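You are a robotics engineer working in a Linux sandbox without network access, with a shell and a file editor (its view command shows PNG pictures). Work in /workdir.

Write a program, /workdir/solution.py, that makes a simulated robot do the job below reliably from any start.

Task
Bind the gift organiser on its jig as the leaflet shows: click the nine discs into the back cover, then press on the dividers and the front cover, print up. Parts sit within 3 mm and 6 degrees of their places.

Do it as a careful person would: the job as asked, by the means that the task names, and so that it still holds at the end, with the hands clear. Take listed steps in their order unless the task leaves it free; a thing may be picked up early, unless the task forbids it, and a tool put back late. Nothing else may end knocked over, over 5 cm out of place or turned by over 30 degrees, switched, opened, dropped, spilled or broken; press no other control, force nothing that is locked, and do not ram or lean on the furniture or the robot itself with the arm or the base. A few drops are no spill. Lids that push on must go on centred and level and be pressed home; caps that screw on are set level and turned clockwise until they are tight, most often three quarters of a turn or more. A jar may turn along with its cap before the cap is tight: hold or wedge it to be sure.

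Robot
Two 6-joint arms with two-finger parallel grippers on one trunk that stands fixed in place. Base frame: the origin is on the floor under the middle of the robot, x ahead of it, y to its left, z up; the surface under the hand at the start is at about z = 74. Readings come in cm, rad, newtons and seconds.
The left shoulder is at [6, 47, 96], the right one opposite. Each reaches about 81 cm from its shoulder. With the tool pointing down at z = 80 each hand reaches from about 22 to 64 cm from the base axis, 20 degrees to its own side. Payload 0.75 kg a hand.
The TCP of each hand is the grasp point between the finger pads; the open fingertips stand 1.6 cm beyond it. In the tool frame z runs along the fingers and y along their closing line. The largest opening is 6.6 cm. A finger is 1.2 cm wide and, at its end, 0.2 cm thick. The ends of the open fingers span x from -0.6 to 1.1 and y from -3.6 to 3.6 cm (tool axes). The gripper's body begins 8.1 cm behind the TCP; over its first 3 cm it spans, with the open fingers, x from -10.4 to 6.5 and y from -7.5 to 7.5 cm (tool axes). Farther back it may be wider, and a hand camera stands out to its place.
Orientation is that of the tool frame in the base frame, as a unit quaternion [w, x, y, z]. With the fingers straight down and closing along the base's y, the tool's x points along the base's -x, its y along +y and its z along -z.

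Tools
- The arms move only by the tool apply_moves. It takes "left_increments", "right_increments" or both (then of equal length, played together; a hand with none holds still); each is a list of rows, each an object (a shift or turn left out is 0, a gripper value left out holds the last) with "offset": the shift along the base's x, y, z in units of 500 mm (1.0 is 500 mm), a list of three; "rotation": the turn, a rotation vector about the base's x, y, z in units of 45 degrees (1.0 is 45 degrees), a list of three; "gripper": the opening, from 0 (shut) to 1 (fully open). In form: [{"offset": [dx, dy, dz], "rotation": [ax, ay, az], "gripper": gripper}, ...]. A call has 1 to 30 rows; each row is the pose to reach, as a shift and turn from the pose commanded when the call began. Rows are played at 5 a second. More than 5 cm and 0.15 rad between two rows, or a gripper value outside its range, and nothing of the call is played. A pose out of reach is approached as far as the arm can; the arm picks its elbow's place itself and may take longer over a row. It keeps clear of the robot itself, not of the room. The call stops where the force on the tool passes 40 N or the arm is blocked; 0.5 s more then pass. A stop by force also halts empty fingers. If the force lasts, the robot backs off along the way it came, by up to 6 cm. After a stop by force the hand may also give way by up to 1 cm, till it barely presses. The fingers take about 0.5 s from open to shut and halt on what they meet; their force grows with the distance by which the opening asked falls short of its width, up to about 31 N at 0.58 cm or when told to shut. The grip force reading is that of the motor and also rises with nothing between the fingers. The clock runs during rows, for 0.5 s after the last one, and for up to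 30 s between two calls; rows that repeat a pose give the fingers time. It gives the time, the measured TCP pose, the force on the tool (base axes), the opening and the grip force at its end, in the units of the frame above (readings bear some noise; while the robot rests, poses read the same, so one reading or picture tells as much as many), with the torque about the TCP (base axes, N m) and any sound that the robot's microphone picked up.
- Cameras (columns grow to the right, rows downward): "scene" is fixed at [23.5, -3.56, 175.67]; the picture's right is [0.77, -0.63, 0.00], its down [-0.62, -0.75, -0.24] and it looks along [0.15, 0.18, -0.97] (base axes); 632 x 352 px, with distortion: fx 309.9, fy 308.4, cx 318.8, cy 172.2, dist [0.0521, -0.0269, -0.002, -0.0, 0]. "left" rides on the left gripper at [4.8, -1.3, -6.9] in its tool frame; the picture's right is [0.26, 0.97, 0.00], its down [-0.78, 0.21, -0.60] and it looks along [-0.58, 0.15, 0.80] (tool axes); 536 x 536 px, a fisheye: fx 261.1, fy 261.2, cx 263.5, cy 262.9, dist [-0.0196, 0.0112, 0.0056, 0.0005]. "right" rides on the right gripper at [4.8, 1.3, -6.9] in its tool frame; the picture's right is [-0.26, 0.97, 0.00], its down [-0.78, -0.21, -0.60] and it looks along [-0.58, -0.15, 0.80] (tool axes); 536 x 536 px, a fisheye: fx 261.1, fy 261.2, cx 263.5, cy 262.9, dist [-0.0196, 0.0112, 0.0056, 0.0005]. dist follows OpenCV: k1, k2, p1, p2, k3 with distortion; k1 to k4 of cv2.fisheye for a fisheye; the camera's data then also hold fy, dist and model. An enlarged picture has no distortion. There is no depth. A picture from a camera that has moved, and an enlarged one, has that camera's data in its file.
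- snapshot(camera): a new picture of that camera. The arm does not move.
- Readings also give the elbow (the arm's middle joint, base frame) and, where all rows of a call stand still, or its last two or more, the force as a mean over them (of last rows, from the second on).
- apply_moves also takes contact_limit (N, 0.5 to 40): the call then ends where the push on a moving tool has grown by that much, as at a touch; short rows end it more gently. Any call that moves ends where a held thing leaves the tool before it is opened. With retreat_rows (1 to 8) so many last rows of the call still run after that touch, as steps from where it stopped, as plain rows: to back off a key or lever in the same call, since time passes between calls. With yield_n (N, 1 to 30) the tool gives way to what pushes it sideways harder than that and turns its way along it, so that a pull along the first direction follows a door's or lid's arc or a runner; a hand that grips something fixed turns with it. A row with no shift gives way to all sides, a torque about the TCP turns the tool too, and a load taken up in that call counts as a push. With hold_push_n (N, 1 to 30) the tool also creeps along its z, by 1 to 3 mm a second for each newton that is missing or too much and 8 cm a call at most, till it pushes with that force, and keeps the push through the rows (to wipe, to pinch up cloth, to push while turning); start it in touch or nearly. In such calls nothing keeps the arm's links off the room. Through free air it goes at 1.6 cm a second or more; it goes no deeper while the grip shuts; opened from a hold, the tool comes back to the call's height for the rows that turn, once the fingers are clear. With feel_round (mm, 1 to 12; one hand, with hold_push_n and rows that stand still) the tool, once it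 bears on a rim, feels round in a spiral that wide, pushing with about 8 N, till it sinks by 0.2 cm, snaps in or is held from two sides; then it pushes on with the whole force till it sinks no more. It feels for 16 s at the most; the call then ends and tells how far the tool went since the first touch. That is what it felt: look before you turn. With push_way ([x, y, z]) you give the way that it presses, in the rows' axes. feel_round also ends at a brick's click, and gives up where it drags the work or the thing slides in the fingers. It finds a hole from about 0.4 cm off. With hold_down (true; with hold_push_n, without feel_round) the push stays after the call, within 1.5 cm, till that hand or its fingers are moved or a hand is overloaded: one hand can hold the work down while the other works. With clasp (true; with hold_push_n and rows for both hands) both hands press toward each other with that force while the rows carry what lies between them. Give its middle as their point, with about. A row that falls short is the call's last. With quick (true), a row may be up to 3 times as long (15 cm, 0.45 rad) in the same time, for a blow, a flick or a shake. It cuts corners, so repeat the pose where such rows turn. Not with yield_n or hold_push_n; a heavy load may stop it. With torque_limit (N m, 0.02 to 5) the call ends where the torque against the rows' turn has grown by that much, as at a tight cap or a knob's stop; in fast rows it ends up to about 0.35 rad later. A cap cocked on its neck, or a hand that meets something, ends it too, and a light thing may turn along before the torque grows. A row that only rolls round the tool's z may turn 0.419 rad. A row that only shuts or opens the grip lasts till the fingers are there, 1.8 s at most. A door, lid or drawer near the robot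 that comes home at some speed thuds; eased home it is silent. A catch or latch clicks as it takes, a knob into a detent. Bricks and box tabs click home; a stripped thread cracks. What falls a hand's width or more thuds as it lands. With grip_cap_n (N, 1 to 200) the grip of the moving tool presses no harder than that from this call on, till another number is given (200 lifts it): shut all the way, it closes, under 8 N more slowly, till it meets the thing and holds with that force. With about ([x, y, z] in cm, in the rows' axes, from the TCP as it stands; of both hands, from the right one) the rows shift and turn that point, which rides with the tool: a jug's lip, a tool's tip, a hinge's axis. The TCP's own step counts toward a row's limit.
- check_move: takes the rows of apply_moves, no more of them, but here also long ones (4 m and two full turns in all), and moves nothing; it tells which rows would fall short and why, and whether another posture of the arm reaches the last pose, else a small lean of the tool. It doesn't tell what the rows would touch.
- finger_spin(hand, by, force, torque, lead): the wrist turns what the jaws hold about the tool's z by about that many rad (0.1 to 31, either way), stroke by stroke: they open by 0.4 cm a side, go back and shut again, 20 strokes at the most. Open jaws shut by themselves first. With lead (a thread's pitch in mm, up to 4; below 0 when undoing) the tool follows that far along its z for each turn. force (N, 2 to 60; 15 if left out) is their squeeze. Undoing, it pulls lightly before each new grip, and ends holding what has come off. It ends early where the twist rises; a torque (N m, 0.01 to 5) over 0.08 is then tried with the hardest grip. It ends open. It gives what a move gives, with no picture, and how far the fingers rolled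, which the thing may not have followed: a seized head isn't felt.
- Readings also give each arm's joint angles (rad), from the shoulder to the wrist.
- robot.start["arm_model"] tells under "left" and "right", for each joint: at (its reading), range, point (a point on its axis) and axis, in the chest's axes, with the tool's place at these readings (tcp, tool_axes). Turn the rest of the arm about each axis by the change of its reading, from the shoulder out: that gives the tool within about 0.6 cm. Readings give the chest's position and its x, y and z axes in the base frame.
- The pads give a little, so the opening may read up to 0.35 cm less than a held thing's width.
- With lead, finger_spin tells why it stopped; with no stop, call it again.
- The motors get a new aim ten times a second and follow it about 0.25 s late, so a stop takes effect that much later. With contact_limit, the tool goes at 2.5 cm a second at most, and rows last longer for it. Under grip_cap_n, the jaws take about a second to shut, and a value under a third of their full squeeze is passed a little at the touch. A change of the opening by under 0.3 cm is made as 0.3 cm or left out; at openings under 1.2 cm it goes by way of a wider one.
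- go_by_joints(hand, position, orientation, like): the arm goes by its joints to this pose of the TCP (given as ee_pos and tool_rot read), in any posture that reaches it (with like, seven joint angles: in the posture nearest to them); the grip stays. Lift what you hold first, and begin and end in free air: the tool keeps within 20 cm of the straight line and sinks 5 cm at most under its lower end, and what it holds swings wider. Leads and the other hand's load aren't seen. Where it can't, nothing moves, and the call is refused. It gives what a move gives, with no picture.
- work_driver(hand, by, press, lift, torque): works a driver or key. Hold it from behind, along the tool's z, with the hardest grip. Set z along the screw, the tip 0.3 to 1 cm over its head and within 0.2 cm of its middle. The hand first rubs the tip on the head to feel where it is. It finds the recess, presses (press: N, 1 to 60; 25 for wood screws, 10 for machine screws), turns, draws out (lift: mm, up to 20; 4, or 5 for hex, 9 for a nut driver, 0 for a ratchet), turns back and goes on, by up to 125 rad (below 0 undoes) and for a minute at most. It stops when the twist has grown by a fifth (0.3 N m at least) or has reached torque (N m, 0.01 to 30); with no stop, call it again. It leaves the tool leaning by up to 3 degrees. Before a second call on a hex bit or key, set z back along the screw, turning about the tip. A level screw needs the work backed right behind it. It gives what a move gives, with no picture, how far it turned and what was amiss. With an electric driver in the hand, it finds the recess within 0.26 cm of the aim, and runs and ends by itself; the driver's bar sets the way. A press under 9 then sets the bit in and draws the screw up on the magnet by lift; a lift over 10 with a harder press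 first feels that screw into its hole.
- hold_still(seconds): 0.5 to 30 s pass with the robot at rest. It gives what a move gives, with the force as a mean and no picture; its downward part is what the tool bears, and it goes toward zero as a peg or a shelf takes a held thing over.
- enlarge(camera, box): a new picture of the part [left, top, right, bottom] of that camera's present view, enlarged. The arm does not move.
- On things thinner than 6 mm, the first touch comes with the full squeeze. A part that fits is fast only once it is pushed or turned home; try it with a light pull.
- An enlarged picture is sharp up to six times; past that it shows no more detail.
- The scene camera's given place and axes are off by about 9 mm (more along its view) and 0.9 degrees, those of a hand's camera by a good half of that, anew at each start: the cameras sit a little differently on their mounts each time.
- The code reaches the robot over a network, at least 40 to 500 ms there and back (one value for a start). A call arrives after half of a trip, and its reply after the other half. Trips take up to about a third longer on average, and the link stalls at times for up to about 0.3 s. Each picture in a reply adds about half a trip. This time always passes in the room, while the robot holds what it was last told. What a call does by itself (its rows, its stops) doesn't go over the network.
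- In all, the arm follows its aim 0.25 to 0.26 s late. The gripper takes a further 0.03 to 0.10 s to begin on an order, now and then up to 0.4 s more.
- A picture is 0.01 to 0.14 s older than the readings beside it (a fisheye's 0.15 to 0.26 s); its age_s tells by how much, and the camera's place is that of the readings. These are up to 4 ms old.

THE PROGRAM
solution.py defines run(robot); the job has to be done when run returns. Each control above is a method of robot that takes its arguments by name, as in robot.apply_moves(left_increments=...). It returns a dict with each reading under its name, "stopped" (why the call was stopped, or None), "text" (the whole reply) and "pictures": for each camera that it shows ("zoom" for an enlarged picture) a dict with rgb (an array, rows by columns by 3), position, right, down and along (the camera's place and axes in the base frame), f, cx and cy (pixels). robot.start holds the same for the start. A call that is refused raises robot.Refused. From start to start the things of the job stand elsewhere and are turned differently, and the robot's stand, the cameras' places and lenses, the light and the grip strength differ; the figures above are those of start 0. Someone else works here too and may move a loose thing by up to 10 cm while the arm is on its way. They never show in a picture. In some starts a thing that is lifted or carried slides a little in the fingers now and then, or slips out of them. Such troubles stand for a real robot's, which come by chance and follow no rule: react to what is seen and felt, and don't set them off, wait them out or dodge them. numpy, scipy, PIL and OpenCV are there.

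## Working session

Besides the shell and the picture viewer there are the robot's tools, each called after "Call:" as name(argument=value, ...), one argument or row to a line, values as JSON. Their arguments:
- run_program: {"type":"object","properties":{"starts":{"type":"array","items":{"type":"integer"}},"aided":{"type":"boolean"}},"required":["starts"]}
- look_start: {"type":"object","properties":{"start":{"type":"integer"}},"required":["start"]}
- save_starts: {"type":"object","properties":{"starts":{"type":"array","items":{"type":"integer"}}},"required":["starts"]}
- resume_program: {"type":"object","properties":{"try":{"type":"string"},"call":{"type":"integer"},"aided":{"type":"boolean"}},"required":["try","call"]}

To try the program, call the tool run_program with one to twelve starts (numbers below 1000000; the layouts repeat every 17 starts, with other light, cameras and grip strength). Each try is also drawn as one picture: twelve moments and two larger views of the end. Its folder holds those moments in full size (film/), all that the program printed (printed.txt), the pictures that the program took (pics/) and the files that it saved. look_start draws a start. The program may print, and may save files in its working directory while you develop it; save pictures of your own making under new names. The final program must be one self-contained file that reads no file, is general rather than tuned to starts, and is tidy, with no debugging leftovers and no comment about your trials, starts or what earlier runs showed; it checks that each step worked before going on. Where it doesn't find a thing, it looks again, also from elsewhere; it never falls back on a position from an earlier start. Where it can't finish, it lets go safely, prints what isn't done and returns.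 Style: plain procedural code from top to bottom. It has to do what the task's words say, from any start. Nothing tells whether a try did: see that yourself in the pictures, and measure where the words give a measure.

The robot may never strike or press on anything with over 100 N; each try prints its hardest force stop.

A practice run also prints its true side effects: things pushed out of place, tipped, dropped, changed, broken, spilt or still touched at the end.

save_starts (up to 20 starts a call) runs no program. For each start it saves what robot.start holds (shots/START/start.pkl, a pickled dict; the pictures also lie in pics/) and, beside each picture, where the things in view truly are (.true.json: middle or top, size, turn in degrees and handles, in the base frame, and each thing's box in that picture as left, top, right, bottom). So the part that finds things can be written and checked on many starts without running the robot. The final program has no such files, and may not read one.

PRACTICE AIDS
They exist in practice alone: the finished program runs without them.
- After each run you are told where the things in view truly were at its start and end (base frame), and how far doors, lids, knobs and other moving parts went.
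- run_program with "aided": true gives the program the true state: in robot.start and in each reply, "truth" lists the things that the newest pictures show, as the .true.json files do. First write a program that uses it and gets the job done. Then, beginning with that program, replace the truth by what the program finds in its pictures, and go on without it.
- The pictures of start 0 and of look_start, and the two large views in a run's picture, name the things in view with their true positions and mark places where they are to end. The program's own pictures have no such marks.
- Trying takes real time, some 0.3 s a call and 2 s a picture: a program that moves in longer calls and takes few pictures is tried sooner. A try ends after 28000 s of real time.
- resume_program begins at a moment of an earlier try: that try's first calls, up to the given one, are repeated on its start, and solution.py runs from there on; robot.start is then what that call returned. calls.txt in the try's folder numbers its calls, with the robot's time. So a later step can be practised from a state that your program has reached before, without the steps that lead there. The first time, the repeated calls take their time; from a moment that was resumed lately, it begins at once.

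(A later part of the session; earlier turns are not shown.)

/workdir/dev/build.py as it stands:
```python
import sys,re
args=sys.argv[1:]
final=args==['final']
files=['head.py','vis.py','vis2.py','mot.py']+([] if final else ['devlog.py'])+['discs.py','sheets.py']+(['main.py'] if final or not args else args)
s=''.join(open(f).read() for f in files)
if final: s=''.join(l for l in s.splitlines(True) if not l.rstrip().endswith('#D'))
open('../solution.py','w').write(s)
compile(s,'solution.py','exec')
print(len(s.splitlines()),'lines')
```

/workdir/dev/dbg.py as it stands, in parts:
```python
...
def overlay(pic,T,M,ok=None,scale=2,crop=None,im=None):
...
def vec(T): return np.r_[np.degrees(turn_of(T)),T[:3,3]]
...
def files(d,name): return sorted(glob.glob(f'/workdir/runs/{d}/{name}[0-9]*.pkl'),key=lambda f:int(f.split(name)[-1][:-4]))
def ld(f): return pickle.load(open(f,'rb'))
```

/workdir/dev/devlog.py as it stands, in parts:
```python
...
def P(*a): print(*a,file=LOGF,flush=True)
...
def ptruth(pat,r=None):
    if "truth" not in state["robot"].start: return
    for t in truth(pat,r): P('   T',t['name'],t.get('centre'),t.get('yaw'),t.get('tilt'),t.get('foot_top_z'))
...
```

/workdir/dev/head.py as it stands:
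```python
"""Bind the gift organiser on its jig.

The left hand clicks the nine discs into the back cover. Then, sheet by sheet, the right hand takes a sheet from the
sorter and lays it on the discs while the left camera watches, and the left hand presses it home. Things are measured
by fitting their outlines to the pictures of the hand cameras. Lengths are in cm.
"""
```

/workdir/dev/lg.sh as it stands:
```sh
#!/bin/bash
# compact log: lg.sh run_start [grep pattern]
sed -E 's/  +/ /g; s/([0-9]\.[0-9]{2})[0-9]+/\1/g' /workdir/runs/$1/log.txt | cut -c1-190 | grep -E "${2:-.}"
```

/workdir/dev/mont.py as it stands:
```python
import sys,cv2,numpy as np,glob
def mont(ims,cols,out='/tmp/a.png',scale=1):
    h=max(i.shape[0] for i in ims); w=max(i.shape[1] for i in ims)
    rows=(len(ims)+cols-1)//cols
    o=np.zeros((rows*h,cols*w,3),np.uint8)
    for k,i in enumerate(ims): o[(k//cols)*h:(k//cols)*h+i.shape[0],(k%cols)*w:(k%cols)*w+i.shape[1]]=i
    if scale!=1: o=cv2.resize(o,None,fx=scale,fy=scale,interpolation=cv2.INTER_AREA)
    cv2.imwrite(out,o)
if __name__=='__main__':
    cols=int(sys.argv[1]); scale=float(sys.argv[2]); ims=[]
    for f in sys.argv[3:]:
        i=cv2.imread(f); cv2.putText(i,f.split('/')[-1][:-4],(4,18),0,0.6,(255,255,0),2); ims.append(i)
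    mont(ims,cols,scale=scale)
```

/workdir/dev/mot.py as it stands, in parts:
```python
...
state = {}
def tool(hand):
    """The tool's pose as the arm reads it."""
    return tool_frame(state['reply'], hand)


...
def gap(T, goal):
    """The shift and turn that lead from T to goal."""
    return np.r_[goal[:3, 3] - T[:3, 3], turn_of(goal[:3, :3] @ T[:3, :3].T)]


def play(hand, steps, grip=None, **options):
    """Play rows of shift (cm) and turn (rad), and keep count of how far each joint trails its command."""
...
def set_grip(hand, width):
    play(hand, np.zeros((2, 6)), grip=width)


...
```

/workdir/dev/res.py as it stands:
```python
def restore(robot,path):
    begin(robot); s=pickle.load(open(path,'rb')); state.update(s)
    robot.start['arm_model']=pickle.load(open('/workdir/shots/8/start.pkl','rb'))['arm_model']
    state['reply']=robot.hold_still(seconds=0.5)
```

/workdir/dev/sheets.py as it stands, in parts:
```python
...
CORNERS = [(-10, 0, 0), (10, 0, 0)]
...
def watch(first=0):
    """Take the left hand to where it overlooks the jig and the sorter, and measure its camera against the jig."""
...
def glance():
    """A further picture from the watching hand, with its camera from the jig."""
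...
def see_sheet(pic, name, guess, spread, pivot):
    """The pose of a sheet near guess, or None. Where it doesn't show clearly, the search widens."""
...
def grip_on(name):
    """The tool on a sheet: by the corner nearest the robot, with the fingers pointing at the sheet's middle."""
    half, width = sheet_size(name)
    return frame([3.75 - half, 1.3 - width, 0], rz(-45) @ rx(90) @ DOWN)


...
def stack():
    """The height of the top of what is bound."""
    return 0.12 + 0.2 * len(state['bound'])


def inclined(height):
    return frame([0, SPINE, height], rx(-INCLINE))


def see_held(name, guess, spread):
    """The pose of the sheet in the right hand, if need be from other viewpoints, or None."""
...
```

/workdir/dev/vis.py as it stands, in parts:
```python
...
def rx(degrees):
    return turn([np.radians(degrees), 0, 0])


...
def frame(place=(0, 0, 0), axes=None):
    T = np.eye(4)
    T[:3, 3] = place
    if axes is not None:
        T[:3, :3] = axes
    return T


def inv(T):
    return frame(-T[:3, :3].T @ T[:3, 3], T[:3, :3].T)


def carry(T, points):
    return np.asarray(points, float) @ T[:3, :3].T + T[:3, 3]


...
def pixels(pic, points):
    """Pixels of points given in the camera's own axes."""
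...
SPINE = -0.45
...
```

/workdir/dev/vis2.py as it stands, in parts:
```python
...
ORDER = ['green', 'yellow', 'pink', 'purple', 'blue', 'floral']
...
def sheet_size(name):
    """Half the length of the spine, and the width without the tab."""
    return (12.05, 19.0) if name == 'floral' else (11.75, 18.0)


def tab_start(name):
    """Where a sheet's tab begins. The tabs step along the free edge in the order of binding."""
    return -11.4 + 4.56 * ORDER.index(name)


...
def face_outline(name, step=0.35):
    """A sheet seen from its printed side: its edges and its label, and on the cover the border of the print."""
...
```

View /tmp/a.png

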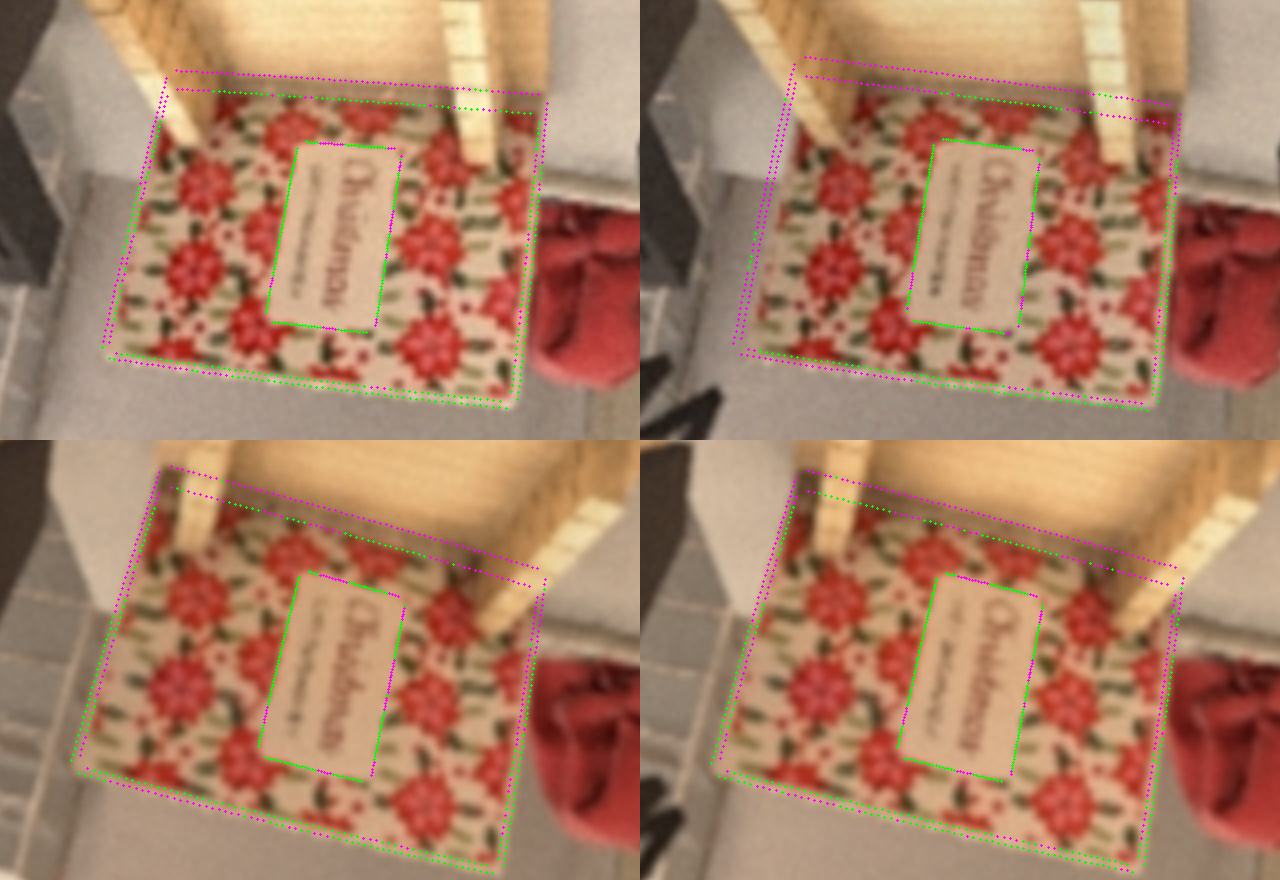

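```bash
cd /workdir/dev && ./lg.sh 028_start11 | awk '/===== blue/,0' | awk '/^lifted/,0' | grep -v "glance\|0. 0. -0.25" | cut -c1-130 | head -64;  ./lg.sh 028_start11 | awk '/===== blue/,0' | grep "^ T \|^flat" | tail -8; echo;  ./lg.sh 028_start20 | awk '/===== blue/,0' | grep "^ T \|^flat\|^laid"
```

```text
lifted [-0.19 0.03 0.14 -0.47 0.53 0.3 ]
 702.1 r [-0.31 14.41 -3.04] 7 p [ 31.89 -4.19 110.57] F [-2.9, -11.4, -4.6] w 0.04 33.0 
 704.4 r [ -0.1 11.61 -13.42] 8 p [31.79 7.43 96.96] F [-3.2, -13.0, 0.0] w 0.04 32.7 
sheet blue [-57.93 -0.16 1.01 -0.46 -0.87 6.67] 0.79 [ 0.07 -0.6 0.77 -0.23 -0.04 -0.63]
 706.8 r [ 0.24 0.56 -2.5 ] 5 p [32.05 7.95 94.62] F [-2.4, -10.2, 2.1] w 0.04 32.9 
sheet blue [-57.97 -0.01 0.28 -0.05 -0.38 4.29] 0.85 [-0.44 -0.07 0.15 0. 0.08 0.03]
 709.2 r [-0.08 -0.26 -1.49] 5 p [31.98 7.97 93.65] F [0.6, 2.6, 4.5] w 0.04 33.5 
sheet blue [-57.77 -0.06 -0.11 -0.04 -0.33 3.35] 0.83 [ 0.12 0. -0.05 -0.02 0.03 -0. ]
 712.1 r [ 0.11 -0.09 -1.4 ] 7 p [31.94 7.9 92.23] F [-0.7, 2.4, 4.1] w 0.04 33.1 
sheet blue [-58.01 -0.25 0.01 -0.08 -0.45 1.89] 0.87 [-0.08 -0.12 0.09 -0. 0.01 -0.01]
 714.3 r [ 0.12 0.04 -0.56] 4 p [32. 7.91 91.71] F [0.1, 2.4, 4.5] w 0.04 33.1 
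sheet blue [-58.05 -0.41 -0.01 -0.04 -0.41 1.38] 0.86 [-0.07 -0.11 -0.05 -0.04 0.02 0.02]
 T blue menu divider [39.4, 12.3, 86.1] -90.0 57 [78.1, 94.2]
 716.6 r [0. 0. 0.] 2 g1.0 p [31.92 7.85 91.52] F [-2.8, -6.3, 2.8] w 1.03 0.0 
 722.4 r [ 6.56 -6.81 -7.79] 26 g6.6 p [38.49 0.91 82.79] F [2.0, 8.4, -0.9] w 6.61 0.1 
laid [ 0.76 0.69 -0.73 0.76 -0.5 0.7 ]
sheet blue [-5.2 0.3 -3.55 0.57 -1.84 1.52] 0.66 [-5.2 0.3 -3.55 0.57 -1.39 0.3 ]
sheet blue [-0.91 -0.79 -3.13 0.55 -1.59 2.04] 0.64 [-0.88 -0.82 0.87 -0.14 0.7 0.96]
 726.1 r [ 0.17 -0.29 2.33] 6 p [38.66 0.7 83.96] F [5.5, 15.2, -5.8] w 6.61 0.0 
sheet blue [-3.23 1.05 -0.88 0.44 -1.6 1.11] 0.89 [-3.23 1.05 -0.88 0.44 -1.15 -0.11]
 729.1 r [ 0.13 0.21 21.98] 8 p [ 39.06 1.47 105.63] F [-0.9, -1.1, -5.9] w 6.61 0.1 
 731.2 r [ -9.7 -14.68 3.65] 7 g6.6 p [ 29.54 -12.97 111.07] F [4.5, 10.0, 3.7] w 6.61 0.0 
 T blue menu divider [39.7, 6.6, 78.0] -91.0 3 [77.4, 78.6]
 733.9 l [ -1.41 -14.49 -17.72] 9 g0.0 p [39.7 6.4 85.79] F [-10.6, 11.0, 1.0] w 0.0 24.4 
 735.7 l [-0.21 -0.09 -3.45] 6 p [39.76 5.95 82.68] F [2.8, -3.0, 4.8] w 0.0 24.3 
 737.2 l [-0.06 0.24 -1.85] 4 p [39.66 6.26 80.84] F [2.7, -1.3, 5.3] w 0.0 24.1 
 744.1 l [-0.29 -0.42 0. ] 6 {'hold_push_n': 3} p [39.64 6.21 79.8 ] F [3.1, 0.7, 7.8] w 0.0 24.3 
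 745.9 l [-0.3 -0.41 0. ] 6 {'hold_push_n': 3} p [39.61 6.13 79.8 ] F [-1.8, 9.2, 6.8] w 0.0 24.6 
 747.6 l [-0.27 -0.33 0. ] 5 {'hold_push_n': 3} p [39.1 5.53 79.81] F [-10.4, 15.5, 7.5] w 0.0 24.6 
 749.7 l [0. 0. 7.] 7 p [38.37 5.64 83.96] F [-0.7, 0.7, -7.6] w 0.0 25.0 
 T blue menu divider [38.5, 6.1, 78.0] -92.0 3 [77.4, 78.6]
 752.5 l [ 2.42 15.44 17.38] 10 g6.6 p [ 41.28 20.37 102.36] F [5.9, -3.2, -5.7] w 6.57 0.1 
watch [-0.06 2.02 -0.73 -0.09 -0.15 -0.09] 0.74
sheet blue [-2.06 0.02 -2.11 -0.52 -2.16 1.18] 0.99 [-2.06 0.02 -2.11 -0.52 -1.71 -0.04]
 756.2 l [ -2.7 -14.86 -18.06] 9 g0.0 p [38.12 6.19 85.4 ] F [-9.7, 11.6, 1.8] w 0.0 25.9 
 758.0 l [ 0.18 -0.43 -3.19] 6 p [38.5 5.62 82.33] F [-9.1, 10.8, 1.7] w 0.0 26.0 
 759.7 l [-0.3 0.18 -1.93] 5 p [38.3 5.59 80.86] F [3.8, -1.8, 4.0] w 0.0 26.2 
 767.2 l [0.91 0.14 0. ] 9 {'hold_push_n': 3} p [38.63 5.47 79.82] F [-12.2, 11.5, 7.0] w 0.0 26.6 
 769.3 l [0.56 0.26 0. ] 7 {'hold_push_n': 3} p [39.25 5.54 79.8 ] F [-13.1, 10.4, 6.4] w 0.0 26.2 
 771.3 l [0. 0. 7.] 7 p [39.12 6.46 83.98] F [-2.0, 0.9, -7.7] w 0.0 26.1 
 T blue menu divider [39.5, 6.7, 78.0] -90.0 3 [77.4, 78.6]
 774.2 l [ 1.58 14.56 17.36] 10 g6.6 p [ 41.4 20.18 102.04] F [0.1, -1.4, -7.7] w 6.57 0.1 
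watch [ 0.11 2.12 -0.81 0.04 -0.17 -0.05] 0.85
sheet blue [-4.06 0.11 -0.56 0.15 -1.73 0.81] 0.91 [-4.06 0.11 -0.56 0.15 -1.28 -0.41]
 777.9 l [ -1.84 -14.24 -17.69] 9 g0.0 p [39.41 6.78 85.9 ] F [-10.4, 10.6, 1.5] w 0.0 25.6 
 779.7 l [-0.17 -0.57 -3.7 ] 6 p [39.47 5.84 82.54] F [-0.9, 1.1, 2.9] w 0.0 25.4 
 781.4 l [ 0.04 0.27 -1.85] 5 p [39.4 5.85 80.9 ] F [2.7, -2.2, 3.9] w 0.0 26.0 
 789.9 l [-0.05 1.55 0. ] 13 {'hold_push_n': 3} p [39.41 6.06 79.81] F [10.7, -17.2, 10.3] w 0.0 26.0 
 792.7 l [-0.03 1.31 0. ] 11 {'hold_push_n': 3} p [39.29 7.29 79.76] F [10.7, -16.3, 9.9] w 0.0 25.9 
 794.8 l [0. 0. 7.] 7 p [38.92 9.04 83.6 ] F [-1.4, 0.2, -8.2] w 0.0 25.5 
 T blue menu divider [39.5, 6.7, 78.0] -90.0 3 [77.4, 78.6]
 797.7 l [ 1.7 12.04 17.74] 10 g6.6 p [ 41.12 20.4 101.93] F [-1.2, -0.4, -7.5] w 6.61 0.1 
watch [ 0.04 2.09 -0.74 -0. -0.19 -0.05] 0.83
sheet blue [-4.1 0.34 -0.47 0.17 -1.66 0.84] 0.90 [-4.1 0.34 -0.47 0.17 -1.21 -0.38]
 801.4 l [ -1.64 -14.34 -17.7 ] 9 g0.0 p [39.12 6.61 85.52] F [-7.2, 9.0, 2.1] w 0.0 25.7 
 803.2 l [ 0.17 -0.34 -3.28] 6 p [39.69 6.09 82.55] F [-1.9, 1.7, 3.5] w 0.0 26.0 
 804.7 l [-0.18 0.06 -1.82] 4 p [39.45 5.99 80.89] F [2.3, -1.6, 3.7] w 0.0 26.2 
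 814.0 l [-0.08 1.48 0. ] 12 {'hold_push_n': 3} p [39.34 6.22 79.82] F [7.8, -13.3, 10.0] w 0.0 25.2 
 816.9 l [0.01 1.24 0. ] 11 {'hold_push_n': 3} p [39.25 7.3 79.76] F [9.8, -16.7, 10.6] w 0.0 26.3 
 818.3 l [0.1 0.16 0. ] 4 {'hold_push_n': 3} p [39.26 7.35 79.76] F [9.8, -17.0, 9.1] w 0.0 25.4 
 820.4 l [0. 0. 7.] 7 p [39. 9.08 83.57] F [-1.6, 0.4, -7.7] w 0.0 25.3 
 T blue menu divider [39.5, 6.7, 78.0] -90.0 3 [77.4, 78.6]
 823.3 l [ 1.69 11.94 17.78] 10 g6.6 p [ 41.18 20.55 101.81] F [0.0, -0.7, -6.6] w 6.57 0.0 
watch [ 0.03 2.15 -0.8 0.03 -0.18 -0.06] 0.84
 T blue menu divider [39.5, 6.7, 78.0] -90.0 3 [77.4, 78.6]
 T blue menu divider [39.5, 6.7, 78.0] -90.0 3 [77.4, 78.6]
 T blue menu divider [39.5, 6.7, 78.0] -90.0 3 [77.4, 78.6]
 T blue menu divider [39.5, 6.8, 78.0] -90.0 3 [77.4, 78.6]
 T blue menu divider [39.5, 6.8, 78.0] -90.0 3 [77.4, 78.6]
 T blue menu divider [39.5, 6.8, 78.0] -90.0 3 [77.4, 78.6]
 T blue menu divider [39.5, 6.8, 78.0] -90.0 3 [77.4, 78.6]
 T blue menu divider [39.5, 6.8, 78.0] -90.0 3 [77.4, 78.6]

 T blue menu divider [49.4, 12.1, 86.0] -90.0 57 [78.0, 94.1]
laid [ 0.28 0.95 -0.85 1.13 -0.43 0.6 ]
 T blue menu divider [49.4, 6.7, 78.0] -90.0 3 [77.4, 78.6]
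 T blue menu divider [49.4, 6.7, 78.0] -90.0 3 [77.4, 78.6]
 T blue menu divider [49.4, 6.7, 78.0] -90.0 3 [77.4, 78.6]
 T blue menu divider [49.4, 6.7, 78.0] -90.0 3 [77.4, 78.6]
 T blue menu divider [49.4, 6.7, 78.0] -90.0 3 [77.4, 78.6]
 T blue menu divider [49.4, 6.7, 78.0] -90.0 3 [77.4, 78.6]
 T blue menu divider [49.4, 6.7, 78.0] -90.0 3 [77.4, 78.6]
 T blue menu divider [49.4, 6.7, 78.0] -90.0 3 [77.4, 78.6]
 T blue menu divider [49.4, 6.7, 78.0] -90.0 3 [77.4, 78.6]
 T blue menu divider [49.4, 6.7, 78.0] -90.0 3 [77.4, 78.6]
```

```bash
cd /workdir/dev && cat > st.py <<'E'
import sys,glob,re
import numpy as np
def nums(s): return [float(x) for x in re.findall(r'-?\d+\.?\d*(?:e-?\d+)?',s)]
for d in sorted(glob.glob('/workdir/runs/%s_start*'%sys.argv[1])):
    t=open(d+'/log.txt').read(); out=[]
    for part in t.split('===== ')[1:]:
        name=part.split()[0]
        if '\nlaid' not in part: out.append(name[:2]+':--'); continue
        before,after=part.split('\nlaid')[:2]
        b=nums([l for l in before.split('\n') if l.startswith('sheet')][-1].split('[')[1].split(']')[0])
        seg=after.split(' l [')[0]
        a=nums([l for l in seg.split('\n') if l.startswith(('sheet','flat'))][-1].split('[')[1].split(']')[0])
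        n=sum(l.split()[1:2]==['r'] for l in seg.split('\n'))-2
        slides=len(re.findall(r'l \[0\. 0\. 7\.\]',after))
        out.append('%s y%.1f z%.1f>%.1f,%.1f,%.1f b%d s%d%s'%(name[:2],b[4],b[5],a[2],a[3],a[4],n,slides,'' if 'snap' in part else ' FAIL'))
    print(d.split('_')[-1][5:].rjust(3),' | '.join(out))
E
python3 st.py '02[78]'
```

```text
  3 gr y-0.9 z0.5>-0.8,0.0,-0.6 b0 s1 | ye y-0.6 z0.9>-0.2,-0.0,-0.5 b0 s0 | pi y-0.5 z0.9>-0.3,-0.0,-0.5 b0 s0 | pu y-0.3 z0.9>0.0,-0.0,-0.4 b0 s0 | bl y-0.3 z1.0>-0.3,-0.0,-0.5 b0 s0 | fl y-0.7 z1.1>0.9,-0.1,-0.4 b0 s0
  8 gr y-0.5 z1.1>-1.7,-0.0,-0.7 b0 s1 | ye y-0.4 z1.1>-0.0,0.0,-0.5 b0 s0 | pi y-0.5 z1.1>-0.5,-0.0,-0.5 b0 s0 | pu y-0.2 z1.2>-0.3,0.0,-0.5 b0 s0 | bl y-0.4 z1.4>0.2,-0.0,-0.5 b0 s0 | fl y-0.7 z1.6>0.1,-0.1,-0.5 b0 s0
  0 gr y-0.3 z0.6>-0.3,0.0,-0.5 b0 s0 | ye y-0.6 z1.0>-0.3,0.0,-0.5 b0 s0 | pi y-0.5 z1.1>-0.2,0.0,-0.5 b0 s0 | pu y-0.2 z1.2>0.4,-0.0,-0.5 b0 s0 | bl y-0.5 z1.2>0.8,0.0,-0.5 b0 s0 | fl y-0.5 z1.3>-0.1,-0.0,-0.4 b0 s0
  1 gr y-0.3 z0.6>-1.9,0.0,-0.7 b0 s1 | ye y-0.7 z0.7>-0.7,0.0,-0.5 b0 s0 | pi y-0.2 z1.2>-0.5,0.0,-0.5 b0 s0 | pu y-0.3 z0.8>-0.5,0.0,-0.5 b0 s0 | bl y-0.5 z1.3>-0.4,-0.0,-0.5 b0 s0 | fl y-0.6 z1.3>0.2,0.0,-0.5 b0 s0
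 10 
 11 gr y-0.3 z1.2>-0.2,0.0,-0.5 b0 s0 | ye y-0.3 z1.1>-0.3,-0.0,-0.5 b0 s0 | pi y-0.5 z0.9>-0.1,0.0,-0.4 b0 s0 | pu y-0.3 z0.9>-0.4,0.0,-0.4 b0 s0 | bl y-0.4 z1.4>-0.9,0.4,-1.6 b1 s9 FAIL
 12 gr y-0.5 z1.1>-1.6,-0.1,-0.7 b0 s1 | ye y-0.4 z0.7>-0.6,-0.0,-0.5 b0 s0 | pi y-0.4 z1.1>-0.5,-0.0,-0.5 b0 s0 | pu y-0.2 z0.8>-0.3,-0.0,-0.5 b0 s0 | bl y-0.5 z1.3>-1.4,0.1,-1.7 b1 s4 | fl:--
  2 gr y-0.6 z1.0>-0.8,0.1,-0.5 b0 s1 | ye y-0.5 z0.8>-0.4,0.0,-0.5 b0 s0 | pi y-0.6 z1.0>0.2,0.1,-0.5 b0 s0 | pu y-0.4 z0.8>-0.1,0.1,-0.5 b0 s0 | bl y-0.5 z1.4>0.2,0.1,-0.4 b0 s0 | fl y-0.6 z1.3>0.2,-0.0,-0.4 b0 s0
 20 gr y-0.6 z1.1>-0.5,0.0,-0.5 b0 s0 | ye y-0.7 z0.8>-0.2,0.0,-0.5 b0 s0 | pi y-0.5 z1.0>-0.0,0.0,-0.5 b0 s0 | pu y-0.5 z1.1>-0.5,-0.0,-0.5 b0 s0 | bl y-0.5 z1.3>-0.3,0.0,-1.6 b1 s9 FAIL
  4 
  5 gr y-0.3 z0.7>-1.7,-0.1,-0.8 b0 s3 | ye y-0.6 z0.9>-0.1,-0.0,-0.5 b0 s0 | pi y-0.4 z1.0>-0.3,0.0,-0.5 b0 s0 | pu y-0.5 z1.1>0.0,0.0,-0.5 b0 s0 | bl y-0.3 z1.1>-0.1,-0.0,-0.5 b0 s0 | fl y-0.4 z1.5>0.1,-0.1,-0.5 b0 s0
  6 gr y-0.6 z0.8>-0.1,-0.0,-0.5 b0 s0 | ye y-0.4 z1.2>0.1,-0.0,-0.5 b0 s0 | pi y-0.5 z1.0>-0.3,-0.1,-0.5 b0 s0 | pu y-0.3 z1.2>0.2,-0.1,-0.4 b0 s0 | bl y-0.6 z1.0>0.3,-0.0,-0.4 b0 s0 | fl y-0.4 z1.6>0.4,-0.0,-0.4 b0 s1
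  7 gr y-0.4 z1.1>-1.5,-0.1,-0.7 b0 s1 | ye y-0.4 z1.1>0.2,0.0,-0.5 b0 s0 | pi y-0.3 z1.0>-0.2,0.0,-0.4 b0 s0 | pu y-0.2 z1.0>-0.2,-0.0,-0.5 b0 s0 | bl y-0.5 z1.3>0.2,-0.0,-0.4 b0 s0 | fl y-0.2 z1.6>0.7,-0.1,-0.4 b0 s0
  9 gr:--
```

```bash
cd /workdir/dev && python3 - <<'E'
from dbg import *
ims=[]
for d in ('028_start11','028_start12','028_start20'):
    L=[ld(f) for f in files(d,'sheet')]
    L=[x for x in L if x[3]=='blue' and abs(vec(x[5])[0])<20]
    pic,eye,S,name,on,guess,spread,pivot=L[0]
    print(d,[ (np.round(vec(x[2]),2),round(x[4].mean(),2)) for x in L[:3]])
    M=face_outline(name); uv=pixels(pic,carry(eye,[0,-10,0])).astype(int)
    ims.append(overlay(pic,eye@S,M,on[0],scale=2,crop=(uv[0]-135,uv[1]-110,uv[0]+135,uv[1]+130)))
mont(ims,3)
E
for s in 12 20; do ./lg.sh 028_start$s | awk '/===== blue/,0' | grep -B2 -A8 "^laid" | grep -v glance| cut -c1-130; done
```

```text
028_start11 [(array([-5.2 ,  0.3 , -3.55,  0.57, -1.84,  1.52]), np.float64(0.66)), (array([-0.91, -0.79, -3.13,  0.55, -1.59,  2.04]), np.float64(0.65)), (array([-3.23,  1.05, -0.88,  0.44, -1.6 ,  1.11]), np.float64(0.89))]
028_start12 [(array([-12.3 ,  -0.03,  -1.8 ,   0.16,  -1.71,   1.01]), np.float64(0.92)), (array([-2.56, -0.31, -1.35,  0.14, -1.7 ,  1.06]), np.float64(0.94)), (array([-2.4 , -0.33, -0.98,  0.13, -1.5 ,  1.07]), np.float64(0.92))]
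028_start20 [(array([-11.31,  -0.1 ,  -0.71,   0.05,  -1.59,   1.01]), np.float64(0.93)), (array([-2.26, -0.13, -0.33,  0.03, -1.59,  1.07]), np.float64(0.92)), (array([-2.33, -0.48, -0.12, -0.02, -1.56,  1.08]), np.float64(0.95))]
 800.7 r [0. 0. 0.] 2 g1.0 p [32.17 8.11 91.57] F [-0.9, 2.9, 3.2] w 1.02 0.1 
 806.8 r [ 6.45 -6.78 -7.74] 26 g6.6 p [38.55 1.18 83.13] F [2.4, 5.3, 0.5] w 6.59 0.0 
laid [ 0.35 0.62 -0.68 0.66 -0.48 0.54]
sheet blue [-12.3 -0.03 -1.8 0.16 -1.71 1.01] 0.92 [-12.3 -0.03 -1.8 0.16 -1.26 -0.21]
 809.8 r [ 0.17 -0.29 2.34] 6 p [38.6 0.7 84.01] F [5.1, 15.4, -5.7] w 6.59 0.1 
sheet blue [-2.56 -0.31 -1.35 0.14 -1.7 1.06] 0.93 [-2.56 -0.31 -1.35 0.14 -1.25 -0.16]
 813.4 r [ 0.13 0.21 21.97] 8 p [ 39.23 1.65 105.45] F [0.9, -1.7, -7.3] w 6.59 0.1 
 815.6 r [ -9.8 -14.86 3.87] 7 g6.6 p [ 29.57 -12.9 111.47] F [4.8, 10.6, 3.5] w 6.59 0.1 
 T blue menu divider [39.4, 6.5, 78.0] -91.0 3 [77.4, 78.6]
 739.2 r [0. 0. 0.] 2 g1.0 p [42.53 7.64 91.63] F [1.8, 3.7, 1.2] w 1.03 0.1 
 745.1 r [ 6.53 -6.75 -7.76] 26 g6.6 p [48.63 0.84 82.59] F [5.7, 9.4, -0.7] w 6.6 0.0 
laid [ 0.28 0.95 -0.85 1.13 -0.43 0.6 ]
sheet blue [-11.31 -0.1 -0.71 0.05 -1.59 1.01] 0.92 [-11.31 -0.1 -0.71 0.05 -1.14 -0.21]
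 747.8 r [ 0.09 -0.48 2.2 ] 6 p [48.64 0.16 83.31] F [9.3, 16.6, -6.2] w 6.6 0.1 
sheet blue [-2.26 -0.13 -0.33 0.03 -1.59 1.07] 0.91 [-2.26 -0.13 -0.33 0.03 -1.14 -0.15]
 751.0 r [ 0.15 0.16 23.01] 8 p [ 49.36 0.91 107.45] F [-8.0, -11.8, -7.7] w 6.6 0.0 
 752.9 r [ -9.99 -14.49 4.35] 6 g6.6 p [ 39.65 -13.15 112.49] F [7.5, 11.0, 4.4] w 6.6 0.0 
 T blue menu divider [49.4, 6.7, 78.0] -90.0 3 [77.4, 78.6]
```

View /tmp/a.png

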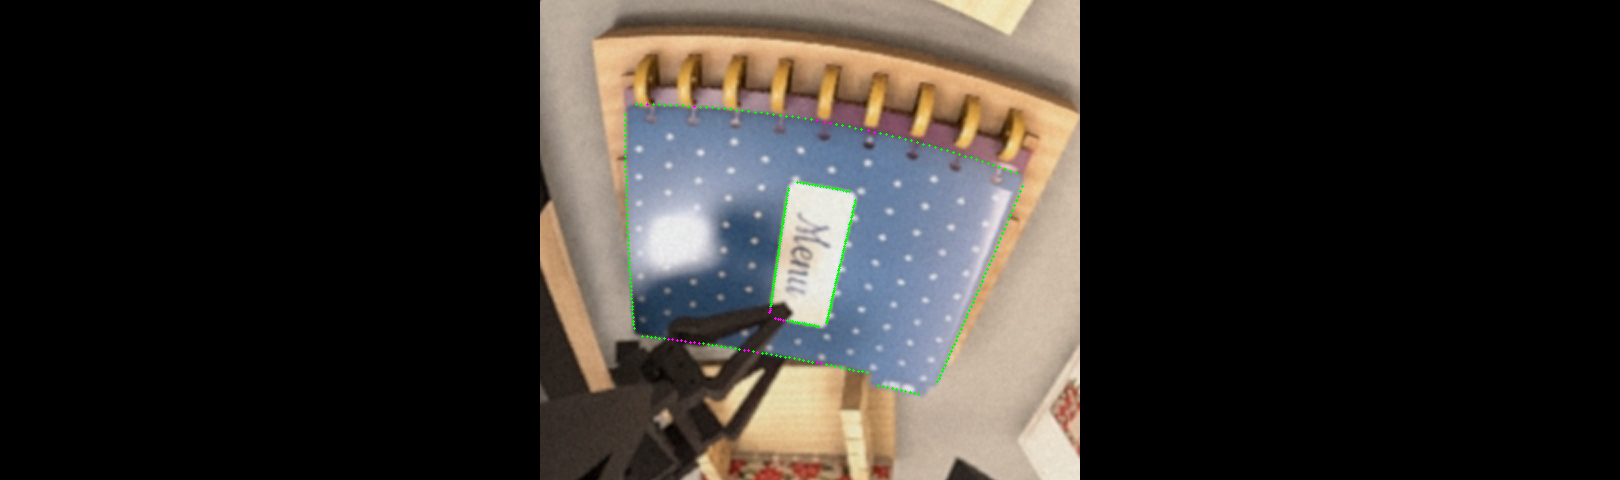

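```bash
cd /workdir/dev
grep -n "73[5-9]\.\|74[0-9]\." ../runs/028_start20/calls.txt | cut -c1-100 | head -12; ls ../runs/028_start20/state*; cat > e16.py <<'E'

def ladder(name, S, marks):
    grip, start = grip_on(name), tool('right')
    width = sheet_size(name)[1] + (name == ORDER[0])
    slide = np.clip(tab_start(name) + 5.4, 0, 6.5)
    hinge = carry(S, [grip[0, 3], 0, 0])
    steep = np.degrees(np.arctan2(-S[2, 1], S[1, 1]))
    def slope(degrees): return rx(-degrees) @ [0, -1, 0]
    def jaws(u): return min(1.0 + 14 * u, 6.6)
    def pose(u):
        done = min(u, 1)
        lean = steep + (74 - steep) * done
        foot = hinge + done * (np.array([hinge[0], SPINE, stack() + 0.2]) - hinge)
        rests = foot + width * slope(steep + (13 - steep) * done) + [slide * min(u / 0.55, 1), 0, 0]
        on_finger = (width + grip[1, 3] + 1.7) * (1 - done ** 2)
        place = rests + (1.7 - on_finger) * slope(lean) + jaws(u) / 2 * (rx(-lean) @ [0, 0, 1]) - [0, 4 * (u - done), 0]
        return frame(start[:3, 3] + place - carry(S, grip[:3, 3]), rx(steep - lean) @ start[:3, :3])
    set_grip('right', jaws(0))
    u0=0; cur=S
    for u1 in marks:
        if u1>0:
            st=np.arange(u0+0.05,u1+0.01,0.05)
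            play('right',[gap(pose(u0),pose(u)) for u in st],grip=[jaws(u) for u in st])
        u0=u1
        pic=glance()
        g=frame([0,SPINE-0.2,stack()+.3],rx(-(steep + (13 - steep) * min(u1,1))))
        cur=see_sheet(pic,name,g,[4,2,3,.4,.7,.4],(0,0,0))
        P('U',u1,None if cur is None else (vec(cur),carry(cur,CORNERS).ravel()),vec(inv(pose(u1))@tool('right')))
        z=state['robot'].enlarge(camera='left',box=[60,20,400,360])
    return cur

def run(robot):
    restore(robot,'/workdir/runs/028_start20/state13.pkl')
    state['slots']={5:'floral'}
    watch()
    S=see_held('blue',inclined(1.3),[2,2,2,.5,.5,.5])
    ladder('blue',S,[0,.1,.2,.3,.4,.5,.6,.7,.8,.9,1.0,1.1,1.2])
    ptruth('blue')
E
python3 build.py res.py e16.py
```

```text
508:508 736.4 s apply_moves
509:509 736.6 s snapshot
510:510 737.4 s snapshot
511:511 739.2 s apply_moves
512:512 745.1 s apply_moves
513:513 745.3 s snapshot
514:514 747.8 s apply_moves
515:515 748.1 s snapshot
../runs/028_start20/state0.pkl
../runs/028_start20/state1.pkl
../runs/028_start20/state10.pkl
../runs/028_start20/state11.pkl
../runs/028_start20/state12.pkl
../runs/028_start20/state13.pkl
../runs/028_start20/state2.pkl
../runs/028_start20/state3.pkl
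../runs/028_start20/state4.pkl
../runs/028_start20/state5.pkl
../runs/028_start20/state6.pkl
../runs/028_start20/state7.pkl
../runs/028_start20/state8.pkl
../runs/028_start20/state9.pkl
1325 lines
```

Call:
resume_program(
  try="028_start20",
  call=510,
  aided=true,
)

```text
start 20: the program ran to its end; ended at 777 s after 48 calls; force stops 0; side effects: none; picture: runs/029_start20/film.png
truly, at the start (base frame, cm): gold binding disc middle [43.4, 39.5, 76.3], turned -87.0 degrees; gold binding disc middle [43.7, 34.3, 76.3], turned -87.0 degrees; gold binding disc middle [44.0, 29.1, 76.3], turned -87.0 degrees; gold binding disc middle [50.4, 39.9, 76.3], turned -87.0 degrees; gold binding disc middle [50.7, 34.7, 76.3], turned -87.0 degrees; gold binding disc middle [51.0, 29.5, 76.3], turned -87.0 degrees; gold binding disc middle [57.3, 40.3, 76.3], turned -87.0 degrees; gold binding disc middle [57.6, 35.1, 76.3], turned -87.0 degrees; gold binding disc middle [57.9, 29.9, 76.3], turned -87.0 degrees; green budget divider middle [50.4, -20.8, 84.7], turned 81.0 degrees; yellow gifts divider middle [51.8, -11.9, 84.7], turned 81.0 degrees; pink cards divider middle [49.9, -23.8, 84.7], turned 81.0 degrees; purple party divider middle [51.3, -14.9, 84.7], turned 81.0 degrees; blue menu divider middle [50.9, -17.9, 84.7], turned 81.0 degrees; floral front cover middle [49.5, -26.8, 84.7], turned -99.0 degrees; disc holder middle [50.7, 34.7, 74.8], turned -87.0 degrees
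truly, at the end (base frame, cm): gold binding disc middle [54.5, 17.8, 77.2], turned -89.0 degrees; gold binding disc middle [46.9, 17.8, 77.2], turned -90.0 degrees; gold binding disc middle [39.2, 17.8, 77.2], turned -90.0 degrees; gold binding disc middle [57.0, 17.8, 77.2], turned -89.0 degrees; gold binding disc middle [49.4, 17.8, 77.2], turned -90.0 degrees; gold binding disc middle [41.8, 17.8, 77.2], turned -90.0 degrees; gold binding disc middle [59.6, 17.9, 77.2], turned -90.0 degrees; gold binding disc middle [51.9, 17.8, 77.2], turned -90.0 degrees; gold binding disc middle [44.3, 17.8, 77.2], turned -90.0 degrees; green budget divider middle [49.4, 7.8, 76.8], turned -90.0 degrees; yellow gifts divider middle [49.4, 7.8, 77.0], turned -90.0 degrees; pink cards divider middle [49.5, 7.8, 77.2], turned -90.0 degrees; purple party divider middle [49.4, 7.8, 77.4], turned -90.0 degrees; blue menu divider middle [49.4, 7.8, 77.6], turned -90.0 degrees; floral front cover middle [49.6, -26.7, 84.7], turned -99.0 degrees; red check back cover middle [49.4, 7.8, 76.7], turned -90.0 degrees
```

```bash
cd /workdir/dev; ./lg.sh 029_start20 "^U|^ T" | sed 's/array//g' | cut -c1-170; ls ../runs/029_start20/pics | grep zoom | grep png | tr '\n' ' '
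```

```text
U 0 (([-55. , 1.03, -0.27, -0.01, -0.25, 0.75]), ([-10.01, -0.13, 0.88, 9.99, -0.37, 0.62])) [-0.04 0.03 -0.1 0.01 -0.55 0.12]
U 0.1 (([-50.01, 0.72, -0.12, 0.08, -0.24, 0.71]), ([-9.92, -0.17, 0.81, 10.07, -0.31, 0.61])) [ 0.05 0.38 -0.26 0.27 -0.6 -0.11]
U 0.2 (([-46.13, 0.44, -0.03, 0.08, -0.31, 0.67]), ([-9.92, -0.28, 0.74, 10.08, -0.35, 0.6 ])) [-0.12 0.34 -0.28 0.32 -0.58 -0.06]
U 0.3 (([-41.66, 0.38, -0.02, 0.08, -0.34, 0.74]), ([-9.92, -0.32, 0.8 , 10.08, -0.37, 0.68])) [-0.22 0.47 -0.16 0.28 -0.56 -0.03]
U 0.4 (([-37.07, 0.38, 0.04, 0.08, -0.35, 0.76]), ([-9.92, -0.33, 0.82, 10.08, -0.36, 0.7 ])) [-0.17 0.4 -0.27 0.33 -0.56 -0.08]
U 0.5 (([-31.37, 0.39, -0.28, 0.1 , -0.28, 0.83]), ([-9.9 , -0.21, 0.88, 10.1 , -0.34, 0.78])) [-0.15 0.2 0.24 0.25 -0.59 -0.11]
U 0.6 (([-28.21, 0.53, -0.23, 0.09, -0.29, 0.84]), ([-9.91, -0.23, 0.91, 10.09, -0.35, 0.76])) [-0.34 0.27 0.13 0.08 -0.32 -0.11]
U 0.7 (([-23.76, 0.43, -0.16, 0.08, -0.27, 0.89]), ([-9.92, -0.23, 0.95, 10.08, -0.32, 0.82])) [-0.42 0.17 0.08 0.13 -0.28 -0.1 ]
U 0.8 (([-19.57, 0.46, -0.13, 0.08, -0.28, 0.9 ]), ([-9.92, -0.24, 0.97, 10.08, -0.31, 0.82])) [-0.6 -0.02 0.43 -0.07 -0.22 -0.18]
U 0.9 (([-17.2 , 0.41, -0.83, 0.01, -0.69, 0.95]), ([-9.99, -0.54, 1. , 10.01, -0.84, 0.9 ])) [-0.74 0.12 0.2 -0.06 -0.16 -0.09]
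U 1.0 (([ 0.65, 0.28, -0.01, 0.04, -0.46, 1.04]), ([-9.96, -0.46, 1.09, 10.04, -0.46, 1. ])) [-0.87 0.1 0.32 -0.04 -0.18 -0.15]
U 1.1 (([ 0.63, 0.32, 0.03, 0.03, -0.46, 1.04]), ([-9.97, -0.46, 1.09, 10.03, -0.45, 0.98])) [-0.02 0.38 -0.37 0.53 -0.53 0.27]
U 1.2 (([ 0.71, 0.29, 0. , 0.03, -0.46, 1.05]), ([-9.97, -0.46, 1.1 , 10.03, -0.45, 1. ])) [ 0.47 0.78 -0.77 1.08 -0.86 0.69]
 T blue menu divider [49.4, 7.8, 77.6] -90.0 0 [77.6, 77.7]
575_zoom.png 578_zoom.png 581_zoom.png 584_zoom.png 587_zoom.png 590_zoom.png 593_zoom.png 596_zoom.png 599_zoom.png 602_zoom.png 605_zoom.png 608_zoom.png 611_zoom.png 
```

```bash
cd /workdir/dev && python3 - <<'E'
from dbg import *
d='/workdir/runs/029_start20/pics/'
ims=[cv2.imread(d+'%d_zoom.png'%n) for n in (593,596,599,602)]
h=ims[0].shape[0]; print(ims[0].shape)
ims=[cv2.resize(i[int(.55*h):int(.95*h),int(.2*h):int(.7*h)],None,fx=1100/h,fy=1100/h) for i in ims]
mont(ims,2)
E
```

```text
(536, 536, 3)
```

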